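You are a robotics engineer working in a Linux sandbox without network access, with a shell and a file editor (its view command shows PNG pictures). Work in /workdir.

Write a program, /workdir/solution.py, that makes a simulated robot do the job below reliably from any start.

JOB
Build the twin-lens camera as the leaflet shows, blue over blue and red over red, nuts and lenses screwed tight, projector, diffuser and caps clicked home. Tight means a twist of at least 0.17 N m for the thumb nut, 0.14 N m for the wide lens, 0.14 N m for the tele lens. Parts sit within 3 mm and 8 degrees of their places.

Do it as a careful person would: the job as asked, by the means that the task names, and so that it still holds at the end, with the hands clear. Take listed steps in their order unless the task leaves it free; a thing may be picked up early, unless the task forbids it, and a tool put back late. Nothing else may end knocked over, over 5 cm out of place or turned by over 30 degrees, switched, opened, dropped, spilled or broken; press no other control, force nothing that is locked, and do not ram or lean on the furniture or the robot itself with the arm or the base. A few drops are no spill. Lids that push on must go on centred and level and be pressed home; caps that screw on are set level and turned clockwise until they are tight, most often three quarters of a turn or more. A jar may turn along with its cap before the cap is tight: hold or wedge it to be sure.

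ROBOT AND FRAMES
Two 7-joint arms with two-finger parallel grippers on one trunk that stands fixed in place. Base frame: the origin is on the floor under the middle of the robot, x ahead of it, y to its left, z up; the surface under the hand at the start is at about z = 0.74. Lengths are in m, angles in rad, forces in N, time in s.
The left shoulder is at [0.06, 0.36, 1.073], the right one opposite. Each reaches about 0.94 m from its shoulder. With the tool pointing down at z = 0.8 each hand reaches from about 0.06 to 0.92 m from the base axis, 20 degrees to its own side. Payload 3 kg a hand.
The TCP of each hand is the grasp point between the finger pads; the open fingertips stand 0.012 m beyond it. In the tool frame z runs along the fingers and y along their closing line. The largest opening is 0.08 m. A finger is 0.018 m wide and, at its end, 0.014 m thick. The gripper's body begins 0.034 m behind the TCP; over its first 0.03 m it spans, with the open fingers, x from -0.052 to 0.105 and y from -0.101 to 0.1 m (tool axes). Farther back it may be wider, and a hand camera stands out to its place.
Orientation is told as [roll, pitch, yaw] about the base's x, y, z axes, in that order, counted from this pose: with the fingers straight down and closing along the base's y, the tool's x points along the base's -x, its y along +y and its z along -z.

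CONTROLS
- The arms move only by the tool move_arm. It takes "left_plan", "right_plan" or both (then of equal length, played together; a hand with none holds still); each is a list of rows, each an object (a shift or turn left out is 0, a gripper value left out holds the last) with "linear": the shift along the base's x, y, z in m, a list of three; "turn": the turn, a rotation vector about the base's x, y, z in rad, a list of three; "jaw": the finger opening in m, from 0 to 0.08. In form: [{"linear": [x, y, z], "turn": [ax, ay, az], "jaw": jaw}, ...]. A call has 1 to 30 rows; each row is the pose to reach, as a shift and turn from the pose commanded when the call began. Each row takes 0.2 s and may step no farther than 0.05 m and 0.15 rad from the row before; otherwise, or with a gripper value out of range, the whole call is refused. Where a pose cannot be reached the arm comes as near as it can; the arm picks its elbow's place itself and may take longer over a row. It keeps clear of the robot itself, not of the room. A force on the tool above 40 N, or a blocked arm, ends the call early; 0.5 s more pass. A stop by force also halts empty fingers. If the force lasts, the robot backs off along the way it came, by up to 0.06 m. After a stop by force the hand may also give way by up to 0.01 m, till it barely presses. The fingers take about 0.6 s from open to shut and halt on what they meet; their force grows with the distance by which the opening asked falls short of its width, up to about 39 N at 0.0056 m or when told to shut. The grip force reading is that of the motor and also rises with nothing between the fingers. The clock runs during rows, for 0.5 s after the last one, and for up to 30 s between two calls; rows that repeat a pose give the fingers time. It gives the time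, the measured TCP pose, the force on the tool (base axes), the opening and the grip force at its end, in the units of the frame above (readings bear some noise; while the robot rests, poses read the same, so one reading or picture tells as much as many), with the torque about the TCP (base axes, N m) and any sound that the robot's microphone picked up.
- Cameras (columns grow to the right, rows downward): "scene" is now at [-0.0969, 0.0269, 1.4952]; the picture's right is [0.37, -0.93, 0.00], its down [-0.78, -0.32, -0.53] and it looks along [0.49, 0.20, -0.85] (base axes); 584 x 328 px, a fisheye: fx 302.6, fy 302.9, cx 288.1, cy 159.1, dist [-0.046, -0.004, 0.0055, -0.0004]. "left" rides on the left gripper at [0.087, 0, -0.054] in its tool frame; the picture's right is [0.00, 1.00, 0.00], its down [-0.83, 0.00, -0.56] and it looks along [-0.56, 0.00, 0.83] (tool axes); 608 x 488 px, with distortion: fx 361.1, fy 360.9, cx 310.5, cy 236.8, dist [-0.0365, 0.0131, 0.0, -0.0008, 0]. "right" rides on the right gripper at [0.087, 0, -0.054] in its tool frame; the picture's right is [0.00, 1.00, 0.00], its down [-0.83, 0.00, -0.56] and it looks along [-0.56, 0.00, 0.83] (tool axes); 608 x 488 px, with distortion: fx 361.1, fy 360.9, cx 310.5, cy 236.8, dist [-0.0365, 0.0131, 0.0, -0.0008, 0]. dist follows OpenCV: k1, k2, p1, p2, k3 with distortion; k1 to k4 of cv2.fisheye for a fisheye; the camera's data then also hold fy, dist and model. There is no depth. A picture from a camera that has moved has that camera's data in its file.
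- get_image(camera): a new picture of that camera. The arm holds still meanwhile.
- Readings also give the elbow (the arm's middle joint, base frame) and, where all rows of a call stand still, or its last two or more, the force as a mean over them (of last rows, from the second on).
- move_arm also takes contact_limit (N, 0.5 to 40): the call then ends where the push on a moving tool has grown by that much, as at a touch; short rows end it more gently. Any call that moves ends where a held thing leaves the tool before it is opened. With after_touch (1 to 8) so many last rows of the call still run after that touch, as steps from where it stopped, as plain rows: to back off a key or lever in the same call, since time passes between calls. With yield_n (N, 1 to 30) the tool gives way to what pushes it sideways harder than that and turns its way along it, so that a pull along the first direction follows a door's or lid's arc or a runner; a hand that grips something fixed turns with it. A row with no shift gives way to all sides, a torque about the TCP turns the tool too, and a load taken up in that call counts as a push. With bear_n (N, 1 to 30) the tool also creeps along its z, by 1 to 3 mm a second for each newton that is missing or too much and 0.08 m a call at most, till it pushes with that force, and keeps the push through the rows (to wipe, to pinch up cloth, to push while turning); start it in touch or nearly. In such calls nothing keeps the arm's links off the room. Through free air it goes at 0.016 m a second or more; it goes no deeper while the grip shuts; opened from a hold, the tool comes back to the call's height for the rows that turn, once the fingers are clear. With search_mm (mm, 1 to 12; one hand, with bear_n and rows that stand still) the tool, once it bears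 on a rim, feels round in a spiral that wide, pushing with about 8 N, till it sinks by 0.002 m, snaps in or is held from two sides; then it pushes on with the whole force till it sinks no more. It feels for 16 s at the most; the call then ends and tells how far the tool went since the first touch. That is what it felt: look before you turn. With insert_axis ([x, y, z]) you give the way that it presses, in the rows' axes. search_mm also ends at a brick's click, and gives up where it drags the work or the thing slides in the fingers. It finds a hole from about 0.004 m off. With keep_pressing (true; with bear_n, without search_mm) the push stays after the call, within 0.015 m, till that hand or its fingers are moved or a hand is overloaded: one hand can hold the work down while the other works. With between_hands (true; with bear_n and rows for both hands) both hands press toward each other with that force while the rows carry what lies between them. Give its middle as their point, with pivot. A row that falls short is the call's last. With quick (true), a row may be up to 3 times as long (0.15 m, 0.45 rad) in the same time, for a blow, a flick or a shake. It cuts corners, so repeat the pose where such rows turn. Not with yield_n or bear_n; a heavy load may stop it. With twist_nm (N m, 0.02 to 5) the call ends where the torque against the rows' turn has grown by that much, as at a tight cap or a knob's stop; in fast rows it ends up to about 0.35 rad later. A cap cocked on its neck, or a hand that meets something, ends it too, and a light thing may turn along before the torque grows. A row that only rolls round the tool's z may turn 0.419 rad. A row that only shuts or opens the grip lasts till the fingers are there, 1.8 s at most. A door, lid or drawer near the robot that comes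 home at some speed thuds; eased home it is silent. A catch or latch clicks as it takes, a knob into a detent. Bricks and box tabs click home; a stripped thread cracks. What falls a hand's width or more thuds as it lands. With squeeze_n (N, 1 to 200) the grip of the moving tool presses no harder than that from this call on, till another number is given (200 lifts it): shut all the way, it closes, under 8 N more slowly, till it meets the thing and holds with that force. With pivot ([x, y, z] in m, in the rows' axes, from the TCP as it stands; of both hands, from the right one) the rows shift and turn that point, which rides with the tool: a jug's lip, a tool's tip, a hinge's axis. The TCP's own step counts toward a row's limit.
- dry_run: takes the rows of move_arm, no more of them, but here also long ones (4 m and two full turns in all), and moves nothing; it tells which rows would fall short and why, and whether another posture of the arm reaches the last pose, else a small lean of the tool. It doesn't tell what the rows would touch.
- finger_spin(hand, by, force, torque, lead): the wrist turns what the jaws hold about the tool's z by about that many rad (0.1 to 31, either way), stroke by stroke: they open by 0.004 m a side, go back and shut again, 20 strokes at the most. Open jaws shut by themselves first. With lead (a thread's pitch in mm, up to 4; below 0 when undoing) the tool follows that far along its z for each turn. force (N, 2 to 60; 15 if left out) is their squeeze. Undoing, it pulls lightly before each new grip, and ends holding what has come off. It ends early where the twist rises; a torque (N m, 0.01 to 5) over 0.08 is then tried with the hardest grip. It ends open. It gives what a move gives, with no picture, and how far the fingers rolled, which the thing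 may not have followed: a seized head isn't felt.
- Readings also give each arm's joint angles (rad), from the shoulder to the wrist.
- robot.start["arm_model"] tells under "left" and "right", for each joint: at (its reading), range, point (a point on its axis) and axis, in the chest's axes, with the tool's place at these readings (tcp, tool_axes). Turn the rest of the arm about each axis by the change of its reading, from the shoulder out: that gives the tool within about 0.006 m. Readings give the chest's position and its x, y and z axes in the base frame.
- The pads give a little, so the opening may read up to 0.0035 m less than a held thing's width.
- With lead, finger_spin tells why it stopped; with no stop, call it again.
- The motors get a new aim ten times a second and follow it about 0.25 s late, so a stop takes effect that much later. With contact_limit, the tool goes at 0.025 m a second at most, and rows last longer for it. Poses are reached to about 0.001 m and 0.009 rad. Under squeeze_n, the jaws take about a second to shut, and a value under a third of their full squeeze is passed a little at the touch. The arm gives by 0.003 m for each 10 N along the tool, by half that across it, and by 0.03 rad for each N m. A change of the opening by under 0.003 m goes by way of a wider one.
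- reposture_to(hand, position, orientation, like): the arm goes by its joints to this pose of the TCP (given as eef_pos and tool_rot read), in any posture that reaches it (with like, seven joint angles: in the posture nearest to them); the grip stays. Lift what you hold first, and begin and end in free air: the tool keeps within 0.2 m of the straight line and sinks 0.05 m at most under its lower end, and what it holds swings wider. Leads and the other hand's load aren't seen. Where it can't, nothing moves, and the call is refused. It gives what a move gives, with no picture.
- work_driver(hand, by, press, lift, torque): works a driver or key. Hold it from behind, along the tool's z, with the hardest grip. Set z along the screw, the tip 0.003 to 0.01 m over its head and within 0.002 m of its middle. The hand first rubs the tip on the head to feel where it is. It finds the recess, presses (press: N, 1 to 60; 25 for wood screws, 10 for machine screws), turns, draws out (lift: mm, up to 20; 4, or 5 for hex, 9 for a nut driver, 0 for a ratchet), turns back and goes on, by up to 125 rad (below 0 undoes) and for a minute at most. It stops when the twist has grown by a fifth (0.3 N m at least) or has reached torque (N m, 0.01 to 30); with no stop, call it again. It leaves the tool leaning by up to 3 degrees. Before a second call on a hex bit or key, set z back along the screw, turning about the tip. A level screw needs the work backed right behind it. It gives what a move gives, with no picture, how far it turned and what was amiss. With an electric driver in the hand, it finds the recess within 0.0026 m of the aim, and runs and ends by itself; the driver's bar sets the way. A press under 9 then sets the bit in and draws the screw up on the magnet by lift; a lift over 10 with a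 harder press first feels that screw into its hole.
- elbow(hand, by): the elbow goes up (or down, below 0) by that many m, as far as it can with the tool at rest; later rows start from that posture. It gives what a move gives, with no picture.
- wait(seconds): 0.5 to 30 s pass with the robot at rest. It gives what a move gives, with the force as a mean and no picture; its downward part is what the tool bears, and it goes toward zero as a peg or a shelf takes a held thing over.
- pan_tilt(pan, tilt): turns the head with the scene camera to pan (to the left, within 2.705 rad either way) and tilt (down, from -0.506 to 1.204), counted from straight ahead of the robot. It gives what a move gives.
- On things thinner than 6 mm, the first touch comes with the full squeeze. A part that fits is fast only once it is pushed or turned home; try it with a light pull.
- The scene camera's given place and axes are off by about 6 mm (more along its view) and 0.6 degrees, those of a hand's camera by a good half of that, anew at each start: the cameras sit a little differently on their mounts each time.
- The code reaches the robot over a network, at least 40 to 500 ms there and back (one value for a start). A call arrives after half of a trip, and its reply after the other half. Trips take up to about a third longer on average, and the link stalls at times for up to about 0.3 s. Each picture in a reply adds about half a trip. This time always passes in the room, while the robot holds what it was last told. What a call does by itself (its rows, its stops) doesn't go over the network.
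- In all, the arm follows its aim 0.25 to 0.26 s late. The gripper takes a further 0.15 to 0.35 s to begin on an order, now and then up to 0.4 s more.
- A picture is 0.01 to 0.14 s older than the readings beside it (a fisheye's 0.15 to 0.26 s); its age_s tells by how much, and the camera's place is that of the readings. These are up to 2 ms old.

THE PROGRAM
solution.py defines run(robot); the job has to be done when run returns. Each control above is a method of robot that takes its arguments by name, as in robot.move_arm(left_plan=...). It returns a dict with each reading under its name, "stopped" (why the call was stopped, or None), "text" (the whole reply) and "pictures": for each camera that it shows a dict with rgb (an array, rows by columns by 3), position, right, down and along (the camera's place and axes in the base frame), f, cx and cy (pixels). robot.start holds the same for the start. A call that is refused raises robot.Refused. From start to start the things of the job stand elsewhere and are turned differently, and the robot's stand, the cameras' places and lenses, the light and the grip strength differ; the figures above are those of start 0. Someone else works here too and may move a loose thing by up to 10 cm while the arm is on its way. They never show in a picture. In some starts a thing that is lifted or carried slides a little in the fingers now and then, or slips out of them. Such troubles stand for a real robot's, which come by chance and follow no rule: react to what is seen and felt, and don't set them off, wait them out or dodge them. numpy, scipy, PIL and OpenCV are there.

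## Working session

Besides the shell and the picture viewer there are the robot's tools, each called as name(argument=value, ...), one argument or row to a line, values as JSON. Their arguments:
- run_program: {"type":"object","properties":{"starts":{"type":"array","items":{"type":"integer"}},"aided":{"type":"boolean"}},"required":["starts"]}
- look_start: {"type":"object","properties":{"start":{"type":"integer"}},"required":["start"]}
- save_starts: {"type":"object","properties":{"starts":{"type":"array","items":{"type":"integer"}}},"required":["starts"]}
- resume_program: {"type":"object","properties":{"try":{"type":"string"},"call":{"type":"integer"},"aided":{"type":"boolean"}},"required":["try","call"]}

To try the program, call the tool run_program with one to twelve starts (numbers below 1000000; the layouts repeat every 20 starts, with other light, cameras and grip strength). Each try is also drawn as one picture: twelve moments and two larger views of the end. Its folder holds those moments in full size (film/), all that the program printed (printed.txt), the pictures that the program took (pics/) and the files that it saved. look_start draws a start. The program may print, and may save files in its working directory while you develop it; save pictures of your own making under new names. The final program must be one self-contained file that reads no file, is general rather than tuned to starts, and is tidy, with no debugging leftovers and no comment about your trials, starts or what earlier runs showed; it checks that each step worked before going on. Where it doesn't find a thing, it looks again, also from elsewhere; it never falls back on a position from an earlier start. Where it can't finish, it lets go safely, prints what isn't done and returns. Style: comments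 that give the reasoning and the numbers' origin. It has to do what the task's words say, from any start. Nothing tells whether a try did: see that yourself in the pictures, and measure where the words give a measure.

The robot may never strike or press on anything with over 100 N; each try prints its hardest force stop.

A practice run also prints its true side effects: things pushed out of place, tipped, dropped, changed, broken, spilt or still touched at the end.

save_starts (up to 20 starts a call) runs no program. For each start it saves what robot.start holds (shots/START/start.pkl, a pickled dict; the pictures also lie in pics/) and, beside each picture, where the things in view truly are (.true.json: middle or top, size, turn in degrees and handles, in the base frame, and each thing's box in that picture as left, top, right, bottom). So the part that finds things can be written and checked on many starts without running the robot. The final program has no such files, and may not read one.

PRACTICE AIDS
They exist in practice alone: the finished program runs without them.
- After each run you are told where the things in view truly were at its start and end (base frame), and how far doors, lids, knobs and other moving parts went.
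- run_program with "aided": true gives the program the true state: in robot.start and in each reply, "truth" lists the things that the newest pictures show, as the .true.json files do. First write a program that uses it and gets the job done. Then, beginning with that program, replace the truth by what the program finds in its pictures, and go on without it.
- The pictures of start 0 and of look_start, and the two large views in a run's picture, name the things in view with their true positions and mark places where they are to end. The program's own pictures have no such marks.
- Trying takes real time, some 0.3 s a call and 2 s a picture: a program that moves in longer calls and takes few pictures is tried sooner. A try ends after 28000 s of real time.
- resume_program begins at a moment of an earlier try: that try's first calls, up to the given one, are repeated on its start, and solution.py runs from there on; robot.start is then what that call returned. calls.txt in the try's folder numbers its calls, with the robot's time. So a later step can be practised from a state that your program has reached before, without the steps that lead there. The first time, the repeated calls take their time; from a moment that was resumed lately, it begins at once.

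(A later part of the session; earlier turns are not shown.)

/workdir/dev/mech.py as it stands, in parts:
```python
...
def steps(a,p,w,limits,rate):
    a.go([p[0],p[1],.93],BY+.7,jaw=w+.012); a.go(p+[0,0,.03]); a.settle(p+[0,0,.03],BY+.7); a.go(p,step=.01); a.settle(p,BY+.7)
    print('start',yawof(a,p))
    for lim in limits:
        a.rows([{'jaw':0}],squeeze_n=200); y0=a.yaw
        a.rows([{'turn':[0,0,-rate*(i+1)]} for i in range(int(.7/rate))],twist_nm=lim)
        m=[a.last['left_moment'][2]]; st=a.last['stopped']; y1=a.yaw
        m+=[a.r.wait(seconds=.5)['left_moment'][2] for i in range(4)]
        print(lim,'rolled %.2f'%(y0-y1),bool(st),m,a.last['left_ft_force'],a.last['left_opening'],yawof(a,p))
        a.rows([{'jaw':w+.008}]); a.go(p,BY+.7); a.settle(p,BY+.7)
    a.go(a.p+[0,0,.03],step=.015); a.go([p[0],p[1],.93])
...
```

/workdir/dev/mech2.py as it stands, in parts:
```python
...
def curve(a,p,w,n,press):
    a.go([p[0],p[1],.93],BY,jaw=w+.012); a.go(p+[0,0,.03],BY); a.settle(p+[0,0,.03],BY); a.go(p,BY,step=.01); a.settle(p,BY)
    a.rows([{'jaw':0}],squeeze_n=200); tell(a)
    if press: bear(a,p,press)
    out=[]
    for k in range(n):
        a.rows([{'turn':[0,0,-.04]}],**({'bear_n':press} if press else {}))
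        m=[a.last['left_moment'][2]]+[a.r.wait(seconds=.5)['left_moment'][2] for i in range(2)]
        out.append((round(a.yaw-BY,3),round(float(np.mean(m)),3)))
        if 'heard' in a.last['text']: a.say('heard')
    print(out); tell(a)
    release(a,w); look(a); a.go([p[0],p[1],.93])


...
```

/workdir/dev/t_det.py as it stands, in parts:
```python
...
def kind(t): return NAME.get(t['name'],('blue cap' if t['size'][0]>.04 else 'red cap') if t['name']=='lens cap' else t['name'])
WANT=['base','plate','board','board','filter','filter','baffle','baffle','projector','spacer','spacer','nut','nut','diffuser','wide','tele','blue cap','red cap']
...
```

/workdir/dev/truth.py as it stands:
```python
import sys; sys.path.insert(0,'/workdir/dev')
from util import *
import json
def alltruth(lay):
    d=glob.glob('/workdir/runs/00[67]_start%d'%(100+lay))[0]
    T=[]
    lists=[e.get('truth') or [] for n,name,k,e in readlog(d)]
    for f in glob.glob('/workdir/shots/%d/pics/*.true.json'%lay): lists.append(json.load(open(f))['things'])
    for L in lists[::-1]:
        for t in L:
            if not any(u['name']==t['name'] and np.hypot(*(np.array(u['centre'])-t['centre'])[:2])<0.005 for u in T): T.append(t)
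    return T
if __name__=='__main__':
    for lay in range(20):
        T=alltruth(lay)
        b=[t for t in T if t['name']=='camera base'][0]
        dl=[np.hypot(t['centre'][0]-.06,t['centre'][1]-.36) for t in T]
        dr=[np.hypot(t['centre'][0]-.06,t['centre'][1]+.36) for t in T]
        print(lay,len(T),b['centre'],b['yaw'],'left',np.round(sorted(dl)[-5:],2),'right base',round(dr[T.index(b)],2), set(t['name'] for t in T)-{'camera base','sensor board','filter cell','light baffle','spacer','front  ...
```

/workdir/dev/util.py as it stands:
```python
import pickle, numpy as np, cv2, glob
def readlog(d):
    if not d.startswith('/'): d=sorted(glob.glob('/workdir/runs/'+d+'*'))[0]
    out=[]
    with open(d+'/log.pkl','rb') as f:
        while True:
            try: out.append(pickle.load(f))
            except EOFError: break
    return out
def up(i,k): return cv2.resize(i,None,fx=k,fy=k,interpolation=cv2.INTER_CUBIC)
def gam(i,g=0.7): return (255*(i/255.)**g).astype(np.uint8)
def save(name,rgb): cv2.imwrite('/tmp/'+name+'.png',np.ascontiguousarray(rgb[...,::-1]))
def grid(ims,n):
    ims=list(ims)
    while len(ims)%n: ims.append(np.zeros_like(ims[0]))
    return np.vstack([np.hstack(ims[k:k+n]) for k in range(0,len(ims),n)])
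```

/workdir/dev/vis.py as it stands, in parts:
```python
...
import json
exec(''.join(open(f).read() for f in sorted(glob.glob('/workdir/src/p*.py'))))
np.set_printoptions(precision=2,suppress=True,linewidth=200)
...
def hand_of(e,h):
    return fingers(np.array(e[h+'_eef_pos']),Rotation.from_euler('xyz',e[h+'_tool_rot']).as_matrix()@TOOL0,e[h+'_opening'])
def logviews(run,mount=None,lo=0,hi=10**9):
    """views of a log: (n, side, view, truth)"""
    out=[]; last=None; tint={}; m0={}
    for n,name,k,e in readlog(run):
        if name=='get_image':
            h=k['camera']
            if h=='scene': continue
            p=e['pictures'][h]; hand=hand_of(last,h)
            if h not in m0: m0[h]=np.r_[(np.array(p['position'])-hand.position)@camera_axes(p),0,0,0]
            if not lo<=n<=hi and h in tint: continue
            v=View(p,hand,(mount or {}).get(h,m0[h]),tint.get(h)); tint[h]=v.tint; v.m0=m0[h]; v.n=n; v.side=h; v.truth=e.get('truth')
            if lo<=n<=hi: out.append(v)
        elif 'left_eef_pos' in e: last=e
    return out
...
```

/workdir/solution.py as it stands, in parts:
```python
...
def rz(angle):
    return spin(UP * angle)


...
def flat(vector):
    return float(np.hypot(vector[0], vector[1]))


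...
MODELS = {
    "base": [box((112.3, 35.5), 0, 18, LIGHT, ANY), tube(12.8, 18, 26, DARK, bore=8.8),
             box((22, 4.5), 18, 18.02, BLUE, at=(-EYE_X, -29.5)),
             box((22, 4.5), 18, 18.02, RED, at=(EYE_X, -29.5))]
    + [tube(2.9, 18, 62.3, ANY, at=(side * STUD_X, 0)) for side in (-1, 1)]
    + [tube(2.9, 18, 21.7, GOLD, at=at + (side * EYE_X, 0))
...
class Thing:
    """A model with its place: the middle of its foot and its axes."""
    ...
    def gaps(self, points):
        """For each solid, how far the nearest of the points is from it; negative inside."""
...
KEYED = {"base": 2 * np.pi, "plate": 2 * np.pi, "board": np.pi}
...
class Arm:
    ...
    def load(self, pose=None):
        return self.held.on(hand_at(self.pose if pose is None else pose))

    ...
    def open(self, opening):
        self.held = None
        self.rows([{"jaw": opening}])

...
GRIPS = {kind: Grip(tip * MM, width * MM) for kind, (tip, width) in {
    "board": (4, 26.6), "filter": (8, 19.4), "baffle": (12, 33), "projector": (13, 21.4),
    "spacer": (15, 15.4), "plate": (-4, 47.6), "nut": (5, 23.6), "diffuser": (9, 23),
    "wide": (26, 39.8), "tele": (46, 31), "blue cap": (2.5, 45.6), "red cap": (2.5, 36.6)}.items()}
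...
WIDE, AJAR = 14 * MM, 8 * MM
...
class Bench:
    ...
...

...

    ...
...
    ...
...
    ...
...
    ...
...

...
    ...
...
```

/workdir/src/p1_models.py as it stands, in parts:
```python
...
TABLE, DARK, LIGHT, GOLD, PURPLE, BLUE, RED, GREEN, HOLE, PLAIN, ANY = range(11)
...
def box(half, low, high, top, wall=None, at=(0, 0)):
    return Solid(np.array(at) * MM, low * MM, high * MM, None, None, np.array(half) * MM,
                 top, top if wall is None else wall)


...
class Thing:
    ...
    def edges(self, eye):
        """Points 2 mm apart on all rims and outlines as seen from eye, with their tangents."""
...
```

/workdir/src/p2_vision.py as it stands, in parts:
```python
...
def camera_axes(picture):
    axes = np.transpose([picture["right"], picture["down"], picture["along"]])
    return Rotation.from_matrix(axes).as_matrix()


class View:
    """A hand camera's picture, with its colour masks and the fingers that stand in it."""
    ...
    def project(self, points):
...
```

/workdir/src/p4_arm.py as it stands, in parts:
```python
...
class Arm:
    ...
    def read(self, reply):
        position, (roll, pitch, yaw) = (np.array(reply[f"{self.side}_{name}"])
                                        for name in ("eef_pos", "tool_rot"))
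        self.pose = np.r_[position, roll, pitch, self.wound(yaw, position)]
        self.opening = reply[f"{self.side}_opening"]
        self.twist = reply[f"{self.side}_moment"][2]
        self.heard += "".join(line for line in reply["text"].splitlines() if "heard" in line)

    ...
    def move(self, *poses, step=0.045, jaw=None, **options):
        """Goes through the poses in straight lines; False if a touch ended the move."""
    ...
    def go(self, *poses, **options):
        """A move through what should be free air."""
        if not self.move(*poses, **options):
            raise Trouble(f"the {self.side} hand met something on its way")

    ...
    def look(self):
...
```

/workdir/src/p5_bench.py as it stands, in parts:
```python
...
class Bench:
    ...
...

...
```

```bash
        self.loose, self.work = [], []  # The work is the base and all that is fitted to it.
        self.fixed, self.leaflet = [], np.zeros((0, 3))
        self.shunned = []  # Poses that led to trouble.

    def things(self, near, without=None):
        """The known things that may be in the way of a hand or a look at this point."""
        return [thing for thing in self.loose + self.work + self.fixed if thing is not without
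                and flat(thing.position - near[:3]) < 0.2 + thing.radius]

    def obstacles(self, without=None):
        rims = [thing.edges(thing.position + UP)[0][::2]
                for thing in self.loose + self.work + self.fixed if thing is not without]
        return np.vstack(rims + [self.leaflet])

    def gaps(self, pose, opening, points):
        """How much room the fingers' parts and the gripper's body have in this pose."""
        hand = hand_at(pose, opening)
        hand.solids = hand.solids + [BODY]
        return hand.gaps(points[np.hypot(*(points - pose[:3])[:, :2].T) < 0.25])

    def merit(self, arm, pose, opening, points):
        """Rates a pose by its room, up to 15 mm, then by the wrist's ease; None if it won't do."""
        gaps = self.gaps(pose, opening, points)
        if gaps.min() < 0.5 * MM or not arm.reaches(pose):
            return None
        troubles = sum(flat(pose - bad) < 0.03 and abs(pose[5] - bad[5]) < 0.5
                       for bad in self.shunned)
        strain = abs(pose[5] - arm.easy_yaw(pose))
        return np.minimum(gaps, 15 * MM).sum() - strain ** 2 * MM - troubles * 0.05

    def travel(self, arm, pose, opening=None):
        """Goes up, across just high enough to clear all by 15 mm, and down to the pose."""
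        for other in [a for a in self.unparked if a is not arm]:
            self.park(other)
        self.unparked = [arm]
        self.cross(arm, pose, opening)
        if arm.pose[2] > pose[2] + 3 * MM:
            arm.go(pose)

    def cross(self, arm, pose, opening=None):
        points, start, end = self.obstacles(), arm.pose.copy(), pose.copy()
        way = end - start
        shares = np.linspace(0, 1, 2 + int(flat(way) / 0.015 + abs(way[5]) / 0.15))[:, None]

        def clear(pose):
            return (self.gaps(pose, max(arm.opening, opening or 0), points).min() > 15 * MM
                    and (not arm.held or arm.load(pose).gaps(points).min() > 15 * MM))

        for level in np.arange(max(start[2], end[2]), 1.2, 0.01):
            start[2] = end[2] = level
            if all(clear(pose) for pose in start + shares * (end - start)):
                break
        arm.go(start, end, jaw=opening)

    def park(self, arm):
        """Takes a hand high over its own shoulder's side of the table."""
        self.cross(arm, np.r_[0.33, 0.42 * arm.sign, self.table + OVERHEAD + 0.02, 0, 0, 0])

    def look(self, arm):
        view = arm.look()
        self.ground.add(view)
        return view

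    def look_from(self, arm, pose, opening=None):
        """Looks from this pose, or from as near to it as reach and room allow."""
        pose, points = pose.copy(), self.obstacles()
        out = pose[:2] - arm.shoulder[:2]
        pose[:2] -= out * max(0, 1 - (REACH - 0.02) / flat(out))
        while self.gaps(pose, opening or arm.opening, points).min() < 15 * MM:
            pose = raised(pose, 0.01)
        self.travel(arm, pose, opening)
        return self.look(arm)

    def nearest_arm(self, point):
        return min(self.arms, key=lambda arm: flat(point - arm.shoulder))

    # ------------------------------------------------------------ finding things

    def overviews(self, yaw):
        """Views of all that the arms reach. They slant by 23 degrees: steeper ones catch glare."""
        for arm, ys in zip(self.arms[::-1], ((-0.3, -0.08), (0.14, 0.36, 0.58))):
            for k, y in enumerate(ys):
                for x in (0.38, 0.53, 0.68)[::(-1) ** k]:
                    pose = np.r_[x, y, self.table + OVERHEAD, 0, 0.2, yaw * arm.sign]
                    yield arm, self.look_from(arm, pose, 0.08)

    def views_round(self, point):
        """Views of a point's surroundings from three sides, and then of the whole table."""
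        arm = self.nearest_arm(point)
        for turn in (0, 2, -2):
            yaw = arm.easy_yaw(point) + turn
            yield self.look_from(arm, np.r_[point + rz(yaw) @ (0, 0, 0.19), 0, 0.1, yaw], 0.08)
        for yaw in (0, -1):
            yield from (view for _, view in self.overviews(yaw))

    def survey(self, wanted):
        """Finds the wanted things and the leaflet, and calibrates both cameras on the way."""
        views, sightings = [], []
        for yaw in (0, -1.2, 1):
            for arm, view in self.overviews(yaw):
                views.append((arm, view))
                sightings += detect(view, MODELS, self.table)
            if not self.take_stock(sightings, wanted):
                break
        if not self.work:
            raise Trouble("the base was not found")
        for arm in self.arms:
            self.calibrate(arm)
        self.ground, sightings = Ground(self.table), []
        for arm, view in views:
            view.remount(arm.mount)
            self.ground.add(view)
            sightings += detect(view, MODELS, self.table)
        base = self.work
        self.take_stock(sightings, wanted)
        self.work = base
        dbg_stock(self, sightings)  #DBG

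    def take_stock(self, sightings, wanted):
        """Sets up the bench from the sightings; tells how many things are missing."""
        things = elect(sightings, wanted)
        self.work = [thing for thing in things if thing.kind == "base"]
        self.loose = [thing for thing in things if thing.kind != "base"]
        self.fixed = [Thing("rails", thing.position - UP * PLATE_REST * MM, thing.axes, RAILS)
                      for thing in things if thing.kind == "plate"]
        edge = self.ground.leaflet()
        if edge:
            (middle, heading), (width, height, lean) = edge, LEAFLET
            _, side, up = grid([0], np.linspace(-width / 2, width / 2, 43),
                               np.linspace(0, height, 40)).T
            self.leaflet = middle + np.c_[up * np.tan(lean), side, up] @ rz(heading).T
        return len(wanted) - len(things)

    def calibrate(self, arm):
        """Finds how the camera sits on the hand, from eight views round the base or a part."""
        thing = self.work[0]
        if flat(thing.position - arm.shoulder) > REACH - 0.05:
            thing = min(self.loose, key=lambda t: abs(flat(t.position - arm.shoulder) - 0.5))
        for _ in range(3):
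            views = []
            for k, turn in enumerate(np.linspace(2.2, -2.2, 8)):
                yaw = arm.easy_yaw(thing.position) + turn
                aside = (0, 0.05 * (-1) ** k, 0.13 + 0.03 * (k % 3 == 0))
                views.append(self.look_from(arm, np.r_[thing.position + rz(yaw) @ aside, 0, 0, yaw],
                                            0.08))
            mount, found, share = fit_mount(views, thing, arm.mount,
                                            self.things(thing.position, thing))
            dbg("calibrate", arm.side, thing.kind, mount * 1000, found.position * 1000, share)  #DBG
            if share > 0.6:
                arm.mount = mount
                if thing is self.work[0]:
                    self.work, self.table = [found], found.position[2]
                return
            thing = self.find_work()[0] if thing is self.work[0] else self.seek(thing.kind, thing)
        raise Trouble(f"the {arm.side} camera could not be calibrated")

    def seek(self, kind, lost=None):
        """Finds a part that is not where it was, and puts it on the bench's list."""
        self.loose = [thing for thing in self.loose if thing is not lost]
        for view in self.views_round((lost or self.work[0]).position):
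            known = self.loose + self.work
            found = [(score, thing) for score, thing in detect(view, [kind], self.table, known)
                     if all(footprint_gap(other, thing.position) > 3 * MM for other in known)]
            dbg("seek", kind, [(round(s, 2), t.position * 1000) for s, t in found])  #DBG
            if found:
                self.loose.append(max(found, key=lambda sighting: sighting[0])[1])
                return self.loose[-1]
        raise Trouble(f"no {kind} was found")

    def follow_work(self, view, others, reach=8 * MM, swing=0.06):
        """Updates the work's place, since it slides at a light push; False if it is not seen."""
        whole = merged(self.work)
        others = others + [t for t in self.things(whole.position) if t not in self.work]
        found, score = locate(view, whole, reach, others, swing)
        dbg("  work", (found.position - whole.position) * 1000, round(found.yaw - whole.yaw, 4), round(score, 2))  #DBG
        if score > 0.6:
            self.work = [thing.within(whole).on(found) for thing in self.work]
        return score > 0.6

    def find_work(self):
        for view in self.views_round(self.work[0].position):
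            if self.follow_work(view, [], 0.12, 0.5) and self.follow_work(view, []):
                return self.work
        raise Trouble("the base was not found again")

    # ------------------------------------------------------------ choosing grips

    def grips(self, arm, part, leans=(0,)):
        """The poses in which the arm can take the part, with their merits, the best first."""
        grip, points, found = GRIPS[part.kind], self.obstacles(part), []
        step = {"plate": np.pi, "board": np.pi / 2}.get(part.kind, np.pi / 24)
        for yaw, lean in grid(part.yaw + np.arange(0, 6.2, step), leans):
            # A leaning finger's corner, 9 mm off its middle, hangs lower than its tip would.
            position = part.position + UP * (grip.tip + TIP + 9 * MM * abs(lean))
            position[2] = max(position[2], self.table + TIP + 2 * MM)
            pose = np.r_[position, 0, lean, arm.wound(yaw, position)]
            merit = self.merit(arm, pose, grip.width + WIDE, points)
            if merit is not None:
                found.append((merit - 0.03 * abs(lean), pose))
        return sorted(found, key=lambda option: -option[0])

    def free_places(self, part, arms):
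        """Places on bare table that these arms reach: the roomiest and nearest first."""
        bare = cv2.distanceTransform(self.ground.bare.astype(np.uint8), cv2.DIST_L2, 5)
        spots = self.ground.cells[::4, ::4][bare[::4, ::4] * Ground.CELL > part.radius + 0.015]
        for arm in arms:
            spots = spots[abs(np.hypot(*(spots - arm.shoulder)[:, :2].T) - 0.53) < 0.2]
        room = cKDTree(self.obstacles(part)[:, :2]).query(spots[:, :2])[0] - part.radius
        merits = np.minimum(room, 0.07) - 0.1 * np.hypot(*(spots - part.position)[:, :2].T)
        return [spots[k] for k in np.argsort(-merits) if room[k] > 0.02]
EOF
cat > src/p6_job.py <<'EOF'


# ---------------------------------------------------------------- the job

Step = namedtuple("Step", "kind host x z mouth click thread twist", defaults=(False, 0, 0))
# The leaflet's steps. Each part goes on its host, x mm along the base, its foot z mm over the
# table; mouth mm higher it first meets what guides it. A thread takes it down the last so many
# mm, and twist is the least that counts as tight (N m).
EYES, STUDS = (-EYE_X, EYE_X), (-STUD_X, STUD_X)
STEPS = ([Step("board", "base", x, 22, 7.2) for x in EYES]
         + [Step("filter", "board", x, 30.7, 5.5) for x in EYES]
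         + [Step("baffle", "board", x, 24, 21) for x in EYES]
         + [Step("projector", "base", 0, 19.3, 7, click=True)]
         + [Step("spacer", "base", x, 18, 45) for x in STUDS]
         + [Step("plate", "base", 0, 48, 15)]
         + [Step("nut", "base", x, 54, 9, thread=5.7, twist=0.17) for x in STUDS]
         + [Step("diffuser", "plate", 0, 49, 5.2, click=True),
            Step("wide", "plate", -EYE_X, 54, 4.3, thread=4.3, twist=0.14),
            Step("tele", "plate", EYE_X, 54, 4.3, thread=4.3, twist=0.14),
            Step("blue cap", "wide", -EYE_X, 84.5, 9.8, click=True),
            Step("red cap", "tele", EYE_X, 104.5, 9.7, click=True)])
PITCH = 1 * MM
# Squeezes (N): parts slide in the fingers under 15 N; 200 stands for the hardest grip.
FIRM, HARDEST = 28, 200


class Job(Bench):
    """Builds the camera with the arm that reaches it best; the other one hands parts over."""

    def prepare(self):
        self.survey(["base"] + [step.kind for step in STEPS])
        large = [thing for thing in self.work + self.loose if thing.kind in ("base", "plate")]
        self.builder, self.helper = sorted(
            self.arms, key=lambda arm: max(flat(t.position - arm.shoulder) for t in large))

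    def do(self, step):
        """Carries out one step, with up to six tries."""
        for tries_left in reversed(range(6)):
            try:
                self.fetch(step)
                self.insert(step)
                if step.thread:
                    self.screw(step)
                self.confirm(step)
                return
            except Trouble as trouble:
                print(f"{step.kind}: {trouble}")
                self.recover()
                if not tries_left:
                    raise

    def host(self, step):
        place = self.work[0].point([step.x * MM, 0, 0])
        return min((thing for thing in self.work if thing.kind == step.host),
                   key=lambda thing: flat(thing.position - place))

    def seat(self, step):
        """The step's part as it is to end."""
        host = self.host(step)
        x, y, _ = host.point([step.x * MM if host.kind in ("base", "plate") else 0, 0, 0])
        return Thing(step.kind, [x, y, self.table + step.z * MM], rz(self.work[0].yaw))

    def seatings(self, step, grip_turn):
        """The builder's yaws for seating a part, with their merits, the best first.

        grip_turn is the hand's yaw less the part's; it matters for parts that are not round.
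        """
        arm, seat, grip = self.builder, self.seat(step), GRIPS[step.kind]
        points, position = self.obstacles(), seat.position + UP * (grip.tip + TIP)
        found = []
        for yaw in seat.yaw + (step.kind in KEYED) * grip_turn + np.arange(
                0, 6.2, KEYED.get(step.kind, np.pi / 24)):
            pose = np.r_[position, 0, 0, arm.wound(yaw, position)]
            merit = self.merit(arm, pose, grip.width + AJAR, points)
            if merit is not None:
                found.append((merit, pose[5]))
        return sorted(found, reverse=True)

    # ------------------------------------------------------------ taking parts

    def fetch(self, step):
        """Ends with the step's part in the builder's fingers, held upright."""
        for _ in range(6):
            parts = [thing for thing in self.loose if thing.kind == step.kind]
            part = min(parts or [self.seek(step.kind)],
                       key=lambda thing: flat(thing.position - self.seat(step).position))
            grips = self.grips(self.builder, part)
            if part.kind in KEYED:
                grips = [(merit + seatings[0][0], pose) for merit, pose in grips
                         if (seatings := self.seatings(step, pose[5] - part.yaw))]
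            if grips:
                if self.pick(self.builder, part, max(grips, key=lambda grip: grip[0])[1]):
                    return
                continue
            # Too far off or too hemmed in: either arm, leaning if need be, first moves it.
            grips = [(merit, arm, pose) for arm in self.arms
                     for merit, pose in self.grips(arm, part, (0, -0.15, 0.15, -0.3, 0.3))[:1]]
            if not grips:
                raise Trouble(f"there is no room to take the {part.kind}")
            _, arm, pose = max(grips, key=lambda grip: grip[0])
            if self.pick(arm, part, pose):
                self.set_down(arm)
        raise Trouble(f"the {step.kind} could not be taken")

    def pick(self, arm, part, pose):
        """Takes the part in about this pose. False if it is elsewhere; it is then found anew."""
        grip, others = GRIPS[part.kind], self.things(part.position, part)
        self.aim = pose
        offset, turn = pose[:3] - part.position, pose[5] - part.yaw
        # Two looks, the second with the fingertips just over the part: it may be moved any time.
        over = part.height - offset[2] + TIP + 5 * MM
        self.travel(arm, drawn_back(pose, over + 0.03), grip.width + WIDE)
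        for reach in (10 * MM, 3 * MM):
            found, score = locate(self.look(arm), part, reach, others)
            dbg("  pick", part.kind, (found.position - part.position) * 1000, round(score, 2), dbg_truth(found))  #DBG
            if score < GOOD_MATCH:
                self.seek(part.kind, part)
                return False
            self.loose[self.loose.index(part)], part = found, found
            pose = np.r_[part.position + offset, pose[3:5],
                         pose[5] + wrap(part.yaw + turn - pose[5], np.pi / 2)]
            if reach > 3 * MM:
                arm.go(drawn_back(pose, over))
        arm.settle(drawn_back(pose, over))
        if arm.feel(pose, 3 * MM):
            raise Trouble(f"the hand met something beside the {part.kind}")
        arm.settle(pose)
        arm.shut(FIRM)
        found, score = locate(self.look(arm), part, 2 * MM, others)
        if abs(arm.opening - grip.width + MM) > 3 * MM or score < 0.5:
            raise Trouble(f"the {part.kind} is not well between the fingers")
        self.loose.remove(part)
        arm.held = found.within(hand_at(arm.pose))
        # The pads centre and square the part along their closing line.
        arm.held.position[1] = 0
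        dbg("  held", found.within(hand_at(arm.pose)).position * 1000, arm.opening, round(score, 2), dbg_truth(found))  #DBG
        arm.go(drawn_back(arm.pose, 0.02), step=0.01)
        return True

    def set_down(self, arm):
        """Stands the held part on a free place where the builder can take it upright."""
        part, points = arm.load(), self.obstacles()
        for place in self.free_places(part, {arm, self.builder})[:40]:
            poses = [arm.pose_for(place, arm.easy_yaw(place) + turn)
                     for turn in np.arange(-2.4, 2.5, 0.3)]
            merits = [self.merit(arm, pose, arm.opening + AJAR, points) for pose in poses]
            options = [(merit, pose) for merit, pose in zip(merits, poses) if merit is not None]
            if options and self.grips(self.builder, Thing(part.kind, place)):
                break
        else:
            raise Trouble(f"there is no free place for the {part.kind}")
        self.aim = pose = max(options, key=lambda option: option[0])[1]
        dbg("  set down", arm.side, part.kind, pose)  #DBG
        self.travel(arm, raised(pose, 0.015))
        arm.feel(raised(pose, -6 * MM))
        part = arm.load()
        self.loose.append(Thing(part.kind, [*part.position[:2], self.table], rz(part.yaw)))
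        self.let_go(arm, part)

    def let_go(self, arm, part):
        arm.open(GRIPS[part.kind].width + AJAR)
        arm.go(drawn_back(arm.pose, part.height - GRIPS[part.kind].tip + 0.02), step=0.015)

    # ------------------------------------------------------------ fitting parts

    def stroke_range(self, step):
        """The widest span of yaws through which the open hand can turn at the step's seat."""
        yaws = np.sort([yaw for _, yaw in self.seatings(step, 0)])
        spans = np.split(yaws, 1 + np.flatnonzero(np.diff(yaws) > 0.14))
        span = max(spans, key=len)
        if len(span) < 3:
            raise Trouble(f"there is no room to turn the {step.kind}")
        return span[0], span[-1]

    def insert(self, step):
        """Sets the held part on its seat, or on the start of its thread."""
        arm = self.builder
        seatings = self.seatings(step, arm.pose[5] - arm.load().yaw)
        if not seatings:
            raise Trouble(f"there is no room to seat the {step.kind}")
        yaw = self.stroke_range(step)[1] - 0.15 if step.thread else seatings[0][1]

        def above(height):
            seat, level = self.seat(step), arm.pose_for(np.zeros(3), yaw)
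            twist = wrap(seat.yaw - arm.load(level).yaw, KEYED.get(step.kind, 1e-9))
            return arm.pose_for(seat.position + UP * height * MM, yaw + twist)

        self.aim = above(0)
        if step.kind == "plate":
            # From straight above, the plate hides all of the base.
            aside = rz(yaw) @ (0, 0.06, 0)
            aside *= -np.sign(aside @ (self.aim[:3] - arm.shoulder))
            view = self.look_from(arm, above(step.mouth + 20) + np.r_[aside, 0, 0, 0])
            if not self.follow_work(view, [arm.load()]):
                self.find_work()
        self.travel(arm, above(step.mouth + 14))
        arm.feel(above(step.mouth + 3), 4 * MM)
        view = self.look(arm)
        self.check_grip(view)
        if step.kind != "plate":
            if not self.follow_work(view, [arm.load()]):
                raise Trouble("the base is not where it was")
            self.refine_host(step, view)
        arm.settle(above(step.mouth + 2))
        dbg("  aim", dbg_truth(arm.load()), dbg_truth(self.work[0]))  #DBG
        arm.heard = ""

        def short():
            return (arm.load().position[2] - self.seat(step).position[2]) / MM - step.thread

        arm.feel(above(step.thread - 2))
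        dbg("  touch", round(short(), 1), arm.heard)  #DBG
        if short() > 1.5:
            arm.rows([{}] * 2, bear_n=8, search_mm=4)
            dbg("  search", round(short(), 1), arm.heard)  #DBG
        if step.click:
            for force in (14, 24):
                if "snap" not in arm.heard:
                    arm.shut(HARDEST)
                    arm.rows([{}] * 8, bear_n=force)
                    dbg("  press", force, round(short(), 1), arm.heard)  #DBG
            if "snap" not in arm.heard:
                raise Trouble(f"the {step.kind} did not click")
        elif short() > 2:
            raise Trouble(f"the {step.kind} did not go in")

    def check_grip(self, view):
        """Measures whether the held part has slid between the pads."""
        arm = self.builder
        part = arm.load()
        (found,), share = fit(view, [part], (MM, 0, MM, 0, 0.03, 0), self.work, view.hand.axes)
        dbg("  grip", (found.position - part.position) @ view.hand.axes * 1000, np.degrees(turn_between(part.axes, found.axes) @ view.hand.axes)[1].round(1), round(share, 2), round(match(view, found, self.work), 2), dbg_truth(part))  #DBG

    def refine_host(self, step, view):
        """A host has up to 1 mm of play on the base, so it is measured by itself as well."""
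        host = self.host(step)
        others = [thing for thing in self.work if thing is not host] + [self.builder.load()]
        (found,), share = fit(view, [host], spread_of(host, 0.5 * MM, 0.004), others,
                              widths=(2, 1.5))
        dbg("  host", (found.position - host.position) * 1000, round(found.yaw - host.yaw, 4), round(share, 2))  #DBG
        if share > 0.5:
            self.work[self.work.index(host)] = found

    def roll(self, by, **options):
        """Rolls the builder's hand about the vertical in the longest rows allowed."""
        count = 1 + int(abs(by) / 0.4)
        return self.builder.rows([{"turn": [0, 0, by * (k + 1) / count]} for k in range(count)],
                                 **options)

    def screw(self, step):
        """Turns the part down its thread stroke by stroke, and then tight."""
        arm, (low, high) = self.builder, self.stroke_range(step)
        width, full = GRIPS[step.kind].width, 2 * np.pi * step.thread * MM / PITCH
        start, turned = arm.pose.copy(), 0
        arm.held = None
        while turned < 1.6 * full:
            before = arm.pose[5]
            free = self.roll(low - before, twist_nm=0.12, **({} if turned else {"bear_n": 3}))
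            turned += before - arm.pose[5]
            dbg("  stroke", round(turned, 1), free, arm.twist, (arm.pose - start)[:3] * 1000)  #DBG
            seated = not free or arm.twist > 0.1
            centre = np.r_[self.seat(step).position[:2], start[2] - min(turned, full) * PITCH / 2 / np.pi, 0, 0, high]
            centre[:2] = start[:2]
            arm.open(width + AJAR)
            self.roll(high - arm.pose[5])
            arm.settle(centre)
            if seated:
                tight, more = self.tighten(step, low)
                turned += more
                if tight:
                    if turned < full - 4 * np.pi:
                        raise Trouble(f"the {step.kind} bound early")
                    return
            arm.shut(16)
        raise Trouble(f"the {step.kind} did not get tight")

    def tighten(self, step, low):
        """Turns on in small steps until the twist stays well over the least that is asked."""
        arm = self.builder
        zero = np.mean([arm.robot.wait(seconds=0.5)[f"{arm.side}_moment"][2] for _ in range(3)])
        arm.shut(HARDEST)
        start, twists = arm.pose[5], []
        while arm.pose[5] > low + 0.05 and len(twists) < 30:
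            self.roll(-0.05)
            twists.append(arm.twist - zero)
            if min(twists[-3:]) > 1.5 * step.twist and len(twists) > 2:
                break
            if max(twists[-8:]) < 0.07 and len(twists) > 7:
                break
        dbg("  tighten", round(zero, 3), np.round(twists, 2).tolist(), arm.heard)  #DBG
        return len(twists) > 2 and min(twists[-3:]) > 1.25 * step.twist, start - arm.pose[5]

    def confirm(self, step):
        """Lets go, and sees that the part sits in its place."""
        arm = self.builder
        self.let_go(arm, self.seat(step))
        view = self.look(arm)
        if not self.follow_work(view, [self.seat(step)]):
            self.find_work()
        seat = self.seat(step)
        (found,), share = fit(view, [seat], spread_of(seat, MM, 0.01), self.work)
        score = match(view, found, self.work)
        dbg("  confirm", step.kind, (found.position - seat.position) * 1000, round(found.yaw - seat.yaw, 4), round(share, 2), round(score, 2), dbg_truth(found), dbg_truth(self.work[0]))  #DBG
        if flat(found.position - seat.position) > 2 * MM or share < 0.4:
            raise Trouble(f"the {step.kind} is not in its place")
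        self.work.append(found)

    def recover(self):
        """Gets a hand out of wherever a step ended, and a part in it back onto the table."""
        self.shunned.append(self.aim)
        for arm in self.unparked:
            if arm.held and arm.opening < GRIPS[arm.held.kind].width - 5 * MM:
                lost = arm.load()
                arm.open(0.03)
                self.loose.append(Thing(lost.kind, [*lost.position[:2], self.table], rz(lost.yaw)))
            elif not arm.held:
                arm.open(min(0.08, arm.opening + AJAR))
            arm.move(drawn_back(arm.pose, 0.05), step=0.01)
            if arm.held:
                self.set_down(arm)


def run(robot):
    job, steps = Job(robot), list(STEPS)
    try:
        job.prepare()
        while steps:
            dbg("==", steps[0].kind, steps[0].x)  #DBG
            job.do(steps[0])
            steps.pop(0)
    except Trouble as trouble:
        print(f"Stopped: {trouble}. Not done: {', '.join(step.kind for step in steps)}.")
    for arm in job.unparked:
        job.park(arm)
    if not steps:
        print("The camera is built.")
EOF
sed -i 's/^from scipy.spatial.transform import Rotation/from scipy.spatial import cKDTree\nfrom scipy.spatial.transform import Rotation/' src/p0_head.py
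cat > dev/debug.py <<'EOF'


# ---- development only
import pickle, time
np.set_printoptions(precision=1, suppress=True, linewidth=200)
DBG = {"n": 0, "t": 0, "truth": [], "t0": time.time()}
NAMES = {'base':'camera base','board':'sensor board','filter':'filter cell','baffle':'light baffle','spacer':'spacer','plate':'front plate','nut':'thumb nut','projector':'dot projector','diffuser':'diffuser','wide':'wide lens','tele':'tele lens','blue cap':'lens cap','red cap':'lens cap'}
def dbg(*a): print(f"[{DBG['n']} {DBG['t']:.0f}s]", *a, flush=True)
def dbg_reply(arm, reply, options):
    s = reply["stopped"]
    if s and not any(w in s for w in ("as much as was asked", "twist", "torque")): dbg("  STOP", s[:150], np.r_[arm.pose[:3] * 1000, np.degrees(arm.pose[3:])])
    for l in reply["text"].splitlines():
        if "heard" in l and "snap" not in l: dbg("  HEARD", l)
def dbg_view(arm, view): view.n = DBG["n"]; DBG.setdefault("views", {})[view.n] = view if DBG.get("keep") else None
def dbg_truth(thing):
    T = [t for t in DBG["truth"] if t["name"] == NAMES[thing.kind]]
    if not T: return ""
    c = thing.point([0, 0, thing.height / 2])
    t = min(T, key=lambda t: np.linalg.norm(c - t["centre"]))
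    return f"T{(np.array(t['centre']) - c) * 1000}" + (f"tilt{t['tilt']}" if t["tilt"] else "")
def dbg_stock(bench, sightings):
    for c in bench.work + bench.loose:
        s = [round(s, 2) for s, t in sightings if t.kind == c.kind and flat(t.position - c.position) < .012]
        dbg("  stock", c.kind, c.position * 1000, round(np.degrees(c.yaw)), sorted(s)[::-1])
    dbg("  wrong", [(round(s, 2), t.kind) for s, t in sightings if not any(c.kind == t.kind and flat(c.position - t.position) < .012 for c in bench.work + bench.loose)], "leaflet", bench.leaflet[[0, -40]] * 1000 if len(bench.leaflet) else None)
class Log:
    def __init__(s, robot): s._r = robot; s.start = robot.start; s.Refused = robot.Refused
    def __getattr__(s, name):
        f = getattr(s._r, name)
        def g(**k):
            r = f(**k); DBG["n"] += 1; DBG["t"] = r.get("time_s", DBG["t"])
            if name == "get_image": DBG["truth"] = r.get("truth") or []
            if not DBG.get("replay"):
                e = {a: b for a, b in r.items() if a != "pictures"}
                e["pictures"] = {c: {a: b for a, b in p.items() if a != "rgb"} for c, p in r.get("pictures", {}).items()}
                with open("log.pkl", "ab") as o: pickle.dump((DBG["n"], name, k, e), o)
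            return r
        return g
_run = run
def run(robot):
    if not DBG.get("replay"):
        st = dict(robot.start); st["pictures"] = {c: {a: b for a, b in p.items() if a != "rgb"} for c, p in st["pictures"].items()}
        pickle.dump(st, open("start.pkl", "wb"))
    _run(Log(robot))
    dbg("real time", round(time.time() - DBG["t0"]), "cpu", round(time.process_time()))
EOF
cat > build.sh <<'EOF'
#!/bin/bash
# ./build.sh [final]
cd /workdir
if [ "$1" = final ]; then cat src/p*.py | grep -v '#DBG$' > solution.py; else cat src/p*.py dev/debug.py $1 > solution.py; fi
python -m py_compile solution.py && wc -l solution.py; rm -rf __pycache__
EOF
chmod +x build.sh; ./build.sh; python --version
```

```text
1401 solution.py
Python 3.13.15
```

```bash
cd /workdir/dev && wc -l ../src/* && sed -i "s#exec(''.join(open(f).read() for f in sorted(glob.glob('/workdir/src/p\*.py'))))#exec(compile(''.join(open(f).read() for f in sorted(glob.glob('/workdir/src/p*.py'))+['/workdir/dev/debug.py']),'/workdir/solution.py','exec'))#" vis.py && cat > t_plan.py <<'EOF'
from vis import *
from truth import alltruth
from t_det import kind,WANT
import pickle,time,types
st=pickle.load(open('/workdir/shots/0/start.pkl','rb'))
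for lay in range(20):
    t0=time.time()
    T=alltruth(lay); C,bare,seen,lf=pickle.load(open('/tmp/det%d.pkl'%lay,'rb'))
    S=[(1,Thing(k,p,rz(y))) for k,p,y in C if not(k=='baffle' and any(kind(t)=='tele' and flat(p-t['centre'])<.02 for t in T))]
    S+=[(.8,Thing(kind(t),[*t['centre'][:2],.74+.014*(kind(t)=='plate')],rz(np.radians(t['yaw'])))) for t in T if kind(t) in MODELS]
    j=Job(types.SimpleNamespace(start=st)); j.ground.bare,j.ground.seen=bare,seen
    miss=j.take_stock(S,WANT)
    j.builder,j.helper=j.arms; out=[]
    for step in STEPS:
        ps=[t for t in j.loose if t.kind==step.kind]
        if ps:
            part=min(ps,key=lambda t:flat(t.position-j.seat(step).position))
            g=j.grips(j.builder,part)
            if part.kind in KEYED: g=[(m,p) for m,p in g if j.seatings(step,p[5]-part.yaw)]
            if not g:
                g=[(m,a,p) for a in j.arms for m,p in j.grips(a,part,(0,-.15,.15,-.3,.3))[:1]]
                if not g: out.append('NOGRIP '+step.kind)
                else:
                    m,a,p=max(g,key=lambda x:x[0]); fp=j.free_places(part,{a,j.builder})
                    gp=j.gaps(p,GRIPS[part.kind].width+WIDE,j.obstacles(part)).min()*1000
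                    out.append('%s:%s%s%s%s'%(step.kind,a.side[0],'/%.2f'%p[4] if p[4] else '','(gap %.0f)'%gp if gp<6 else '','' if len(fp)>5 else ' FEW%d'%len(fp)))
            else:
                gp=j.gaps(g[0][1],GRIPS[part.kind].width+WIDE,j.obstacles(part)).min()*1000
                if gp<6: out.append('%s(gap %.0f)'%(step.kind,gp))
            j.loose.remove(part)
        if step.kind not in KEYED and not j.seatings(step,0): out.append('NOSEAT '+step.kind)
        if step.thread:
            try:
                lo,hi=j.stroke_range(step)
                if hi-lo<4.5: out.append('%s stroke %.1f'%(step.kind,hi-lo))
            except Trouble as e: out.append('NOSTROKE '+step.kind)
        j.work.append(j.seat(step))
    print(lay,'miss',miss,'%.0fs'%(time.time()-t0),out,flush=True)
EOF
python t_plan.py
```

```text
   35 ../src/p0_head.py
  188 ../src/p1_models.py
  258 ../src/p2_vision.py
  158 ../src/p3_find.py
  141 ../src/p4_arm.py
  240 ../src/p5_bench.py
  336 ../src/p6_job.py
 1356 total
0 miss 0 2s ['board:l/-0.15', 'filter(gap 1)', 'projector:r', 'spacer:r', 'NOGRIP plate', 'nut stroke 2.0', 'nut(gap 6)']
1 miss 0 3s ['spacer:r', 'nut:r/0.30', 'nut stroke 2.0', 'tele:r/-0.30', 'blue cap:r']
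2 miss 0 2s ['board(gap 5)', 'NOGRIP board', 'nut stroke 2.0', 'red cap:r']
3 miss 0 3s ['board(gap 3)', 'projector:r', 'spacer:r', 'nut:r/-0.30', 'nut stroke 2.0', 'nut:r', 'wide:r']
4 miss 0 3s ['spacer:l/0.30', 'NOGRIP nut', 'nut stroke 2.0', 'wide:r', 'red cap:r/-0.30']
5 miss 0 2s ['board(gap 5)', 'spacer:r', 'nut stroke 2.0', 'red cap:r']
6 miss 0 2s ['board(gap 2)', 'board:l', 'nut stroke 2.0', 'wide:r', 'red cap:r']
7 miss 0 2s ['board:r', 'projector:r', 'plate(gap 3)', 'nut stroke 2.0', 'nut stroke 0.8']
8 miss 0 4s ['board:l', 'baffle:l/0.30', 'spacer:r', 'nut:l/0.30', 'nut stroke 2.0', 'nut:r/0.15', 'wide:r', 'blue cap:r', 'red cap:r/-0.30']
9 miss 0 3s ['board(gap 5)', 'filter:l/-0.15(gap 5)', 'spacer(gap 2)', 'nut:r/0.15', 'nut stroke 2.0', 'nut:r', 'blue cap:r']
10 miss 0 3s ['board:l', 'spacer:r/0.15', 'nut stroke 2.0', 'nut:r', 'diffuser:r', 'tele:r']
11 miss 0 2s ['nut stroke 2.0', 'diffuser:r']
12 miss 0 2s ['projector:r/0.30', 'nut:r', 'nut stroke 2.0', 'nut:r', 'tele:r']
13 miss 0 2s ['board:l/0.30', 'spacer:r', 'nut(gap 6)', 'nut stroke 2.0', 'tele:r']
14 miss 0 2s ['board:l/-0.15', 'spacer:l/0.30', 'nut(gap 6)', 'nut stroke 2.0', 'nut(gap 6)', 'blue cap:r']
15 miss 0 3s ['spacer:r', 'nut(gap 5)', 'nut stroke 2.0', 'nut(gap 6)', 'diffuser:r/-0.15', 'blue cap:l/-0.30']
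16 miss 0 4s ['spacer:r', 'spacer:r', 'nut:r(gap 1)', 'nut stroke 2.0', 'nut:r/0.15', 'diffuser:r', 'tele:r']
17 miss 0 3s ['filter(gap 1)', 'spacer:l/-0.30', 'nut stroke 2.0', 'diffuser:l/-0.30']
18 miss 0 3s ['filter(gap 4)', 'spacer(gap 6)', 'nut:l/-0.30(gap 4)', 'nut stroke 2.0', 'diffuser:l/-0.30', 'wide(gap 4)']
19 miss 0 2s ['board:r', 'nut:r/-0.15', 'nut stroke 1.7', 'tele:r']
```

```bash
cd /workdir && cat > dev/x_hand.py <<'EOF'
def _run(robot):
    j=Job(robot); L,R=j.arms
    j.park(L); j.park(R)
    L.go(np.r_[.5,.22,1.02,0,0,0],jaw=.04)
    R.go(np.r_[.5,-.2,1.05,0,0,np.pi/2],jaw=.08)
    R.go(np.r_[.5,-.03,1.10,0,-.95,np.pi/2])
    for yaw in (0,np.pi/2,-np.pi/2,-np.pi+.1):
        L.go(np.r_[.5,.22,1.02,0,0,yaw]); L.look(); R.look()
    L.go(np.r_[.5,.22,1.02,0,0,0])
    L.move(np.r_[.5,.2,1.07,-1.5,0,0]); L.look(); R.look()
    L.move(np.r_[.5,.2,1.07,-1.0,0,0]); L.look(); R.look()
EOF
./build.sh dev/x_hand.py; grep -n -A1 "plate" runs/00[89]*/printed.txt runs/01[0-3]*/printed.txt | head -20
```

```text
1412 solution.py
runs/009_start118/printed.txt:38:== plate
runs/009_start118/printed.txt-39-[157] t=375.7 grip [596.2 531.8 762.8] [0.007, 0.002, -2.005] F [-0.3, 0.0, -0.3] M [-0.02, -0.03, 0.02] o 0.0479 26.6 [] {}
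--
runs/011_start118/printed.txt:15:== plate
runs/011_start118/printed.txt-16-[71] t=97.4 grip [595.7 532.  762.3] [0.007, 0.0, -2.004] F [0.4, 0.5, 0.6] M [0.02, 0.01, 0.0] o 0.0477 25.0 []
```

run_program(
  starts=[118],
  aided=true,
)

```text
start 118: the program ran to its end; ended at 50 s after 37 calls; force stops 0; side effects: none; picture: runs/015_start118/film.png
truly, at the start (base frame, m): camera base middle [0.539, 0.203, 0.771], turned -94.0 degrees; sensor board middle [0.384, 0.341, 0.747], turned 41.0 degrees; filter cell middle [0.442, 0.286, 0.747], turned 167.0 degrees; light baffle middle [0.483, 0.415, 0.751], turned 138.0 degrees; spacer middle [0.581, 0.029, 0.755], turned 154.0 degrees; sensor board middle [0.367, 0.145, 0.747], turned 134.0 degrees; filter cell middle [0.647, 0.296, 0.747], turned -17.0 degrees; light baffle middle [0.409, 0.478, 0.751], turned -75.0 degrees; spacer middle [0.702, 0.176, 0.755], turned -136.0 degrees; front plate middle [0.596, 0.532, 0.759], turned -115.0 degrees; thumb nut middle [0.441, 0.116, 0.747], turned -1.0 degrees; thumb nut middle [0.607, -0.042, 0.747], turned -27.0 degrees; dot projector middle [0.494, -0.119, 0.753], turned -67.0 degrees; diffuser middle [0.457, 0.232, 0.749], turned -66.0 degrees; wide lens middle [0.661, 0.122, 0.76], turned -178.0 degrees; lens cap middle [0.336, 0.054, 0.746], turned 124.0 degrees
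truly, at the end (base frame, m): camera base middle [0.539, 0.203, 0.771], turned -94.0 degrees; sensor board middle [0.384, 0.341, 0.747], turned 41.0 degrees; filter cell middle [0.442, 0.286, 0.747], turned 167.0 degrees; light baffle middle [0.483, 0.415, 0.751], turned 138.0 degrees; spacer middle [0.581, 0.029, 0.755], turned 154.0 degrees; sensor board middle [0.367, 0.145, 0.747], turned 134.0 degrees; filter cell middle [0.647, 0.296, 0.747], turned -17.0 degrees; light baffle middle [0.409, 0.478, 0.751], turned -75.0 degrees; spacer middle [0.702, 0.176, 0.755], turned -136.0 degrees; front plate middle [0.596, 0.532, 0.759], turned -115.0 degrees; thumb nut middle [0.441, 0.116, 0.747], turned -1.0 degrees; thumb nut middle [0.607, -0.042, 0.747], turned -27.0 degrees; dot projector middle [0.494, -0.119, 0.753], turned -67.0 degrees; diffuser middle [0.457, 0.232, 0.749], turned -66.0 degrees; wide lens middle [0.661, 0.122, 0.76], turned -178.0 degrees; lens cap middle [0.336, 0.054, 0.746], turned 124.0 degrees
[37 50s] real time 40 cpu 1
```

```bash
cd /workdir/dev && python - <<'EOF'
import re
s=open('util.py').read()
s=s.replace('''            except EOFError: break
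''','''            except EOFError: break
    for n,name,k,e in out:
        for c,p in e.get('pictures',{}).items():
            if 'rgb' not in p and pics: p['rgb']=cv2.imread('%s/pics/%03d_%s.png'%(d,n+1,c))[...,::-1]
''').replace('def readlog(d):','def readlog(d,pics=True):')
open('util.py','w').write(s)
EOF
ls ../runs/015*/pics | grep png | tr '\n' ' '; cat ../runs/015*/calls.txt | tail -30 | tr '\n' ';'; python - <<'EOF'
from vis import *
L=readlog('015'); last=None; ims=[]
for n,name,k,e in L:
    if name=='get_image' and k['camera']=='right':
        p=e['pictures']['right']; v=View(p,hand_of(last,'right'),np.r_[(p['position']-np.array(last['right_eef_pos']))@camera_axes(p),0,0,0])
        h=hand_of(last,'left'); im=gam(p['rgb'],.8).copy()
        b=Thing('b',h.position,h.axes,[box((78.5,101),-64,-34,ANY,at=(26.5,0))]+h.solids)
        for u in v.project(b.edges(v.position)[0]): cv2.circle(im,tuple(np.rint(u).astype(int).tolist()),0,(255,255,0),-1)
        ims.append(im[::-1,::-1])
    elif 'left_eef_pos' in e: last=e
save('a',util.grid(ims,3))
for r in ('009','011'):
  for n,name,k,e in readlog(r):
    if 'left_opening' in e and .046<e['left_opening']<.049: print(r,n,e['left_eef_pos'],e['left_ft_force'],e['left_moment'])
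EOF
```

```text
000_left.png 000_right.png 000_scene.png 010_left.png 012_right.png 016_left.png 018_right.png 023_left.png 025_right.png 029_left.png 031_right.png 036_left.png 039_right.png 042_left.png 044_right.png 8 14.6 s get_image;9 15.8 s wait;10 15.9 s get_image;11 19.1 s move_arm;12 20.2 s wait;13 20.3 s get_image;14 21.4 s wait;15 21.5 s get_image;16 26.9 s move_arm;17 27.7 s move_arm;18 28.7 s wait;19 28.8 s get_image;20 29.9 s wait;21 30.0 s get_image;22 33.0 s move_arm;23 34.1 s wait;24 34.2 s get_image;25 35.3 s wait;26 35.4 s get_image;27 40.9 s move_arm;28 43.9 s move_arm;29 45.0 s wait;30 45.0 s get_image;31 46.2 s wait;32 46.2 s get_image;33 47.7 s move_arm;34 48.7 s wait;35 48.8 s get_image;36 49.9 s wait;37 50.0 s get_image;[ WARN:0@0.180] global loadsave.cpp:275 findDecoder imread_('/workdir/runs/015_start118/pics/009_left.png'): can't open/read file: check file path/integrity
Traceback (most recent call last):
  File "<stdin>", line 2, in <module>
  File "/workdir/dev/util.py", line 11, in readlog
    if 'rgb' not in p and pics: p['rgb']=cv2.imread('%s/pics/%03d_%s.png'%(d,n+1,c))[...,::-1]
                                         ~~~~~~~~~~~~~~~~~~~~~~~~~~~~~~~~~~~~~~~~~~~^^^^^^^^^^
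TypeError: 'NoneType' object is not subscriptable
```

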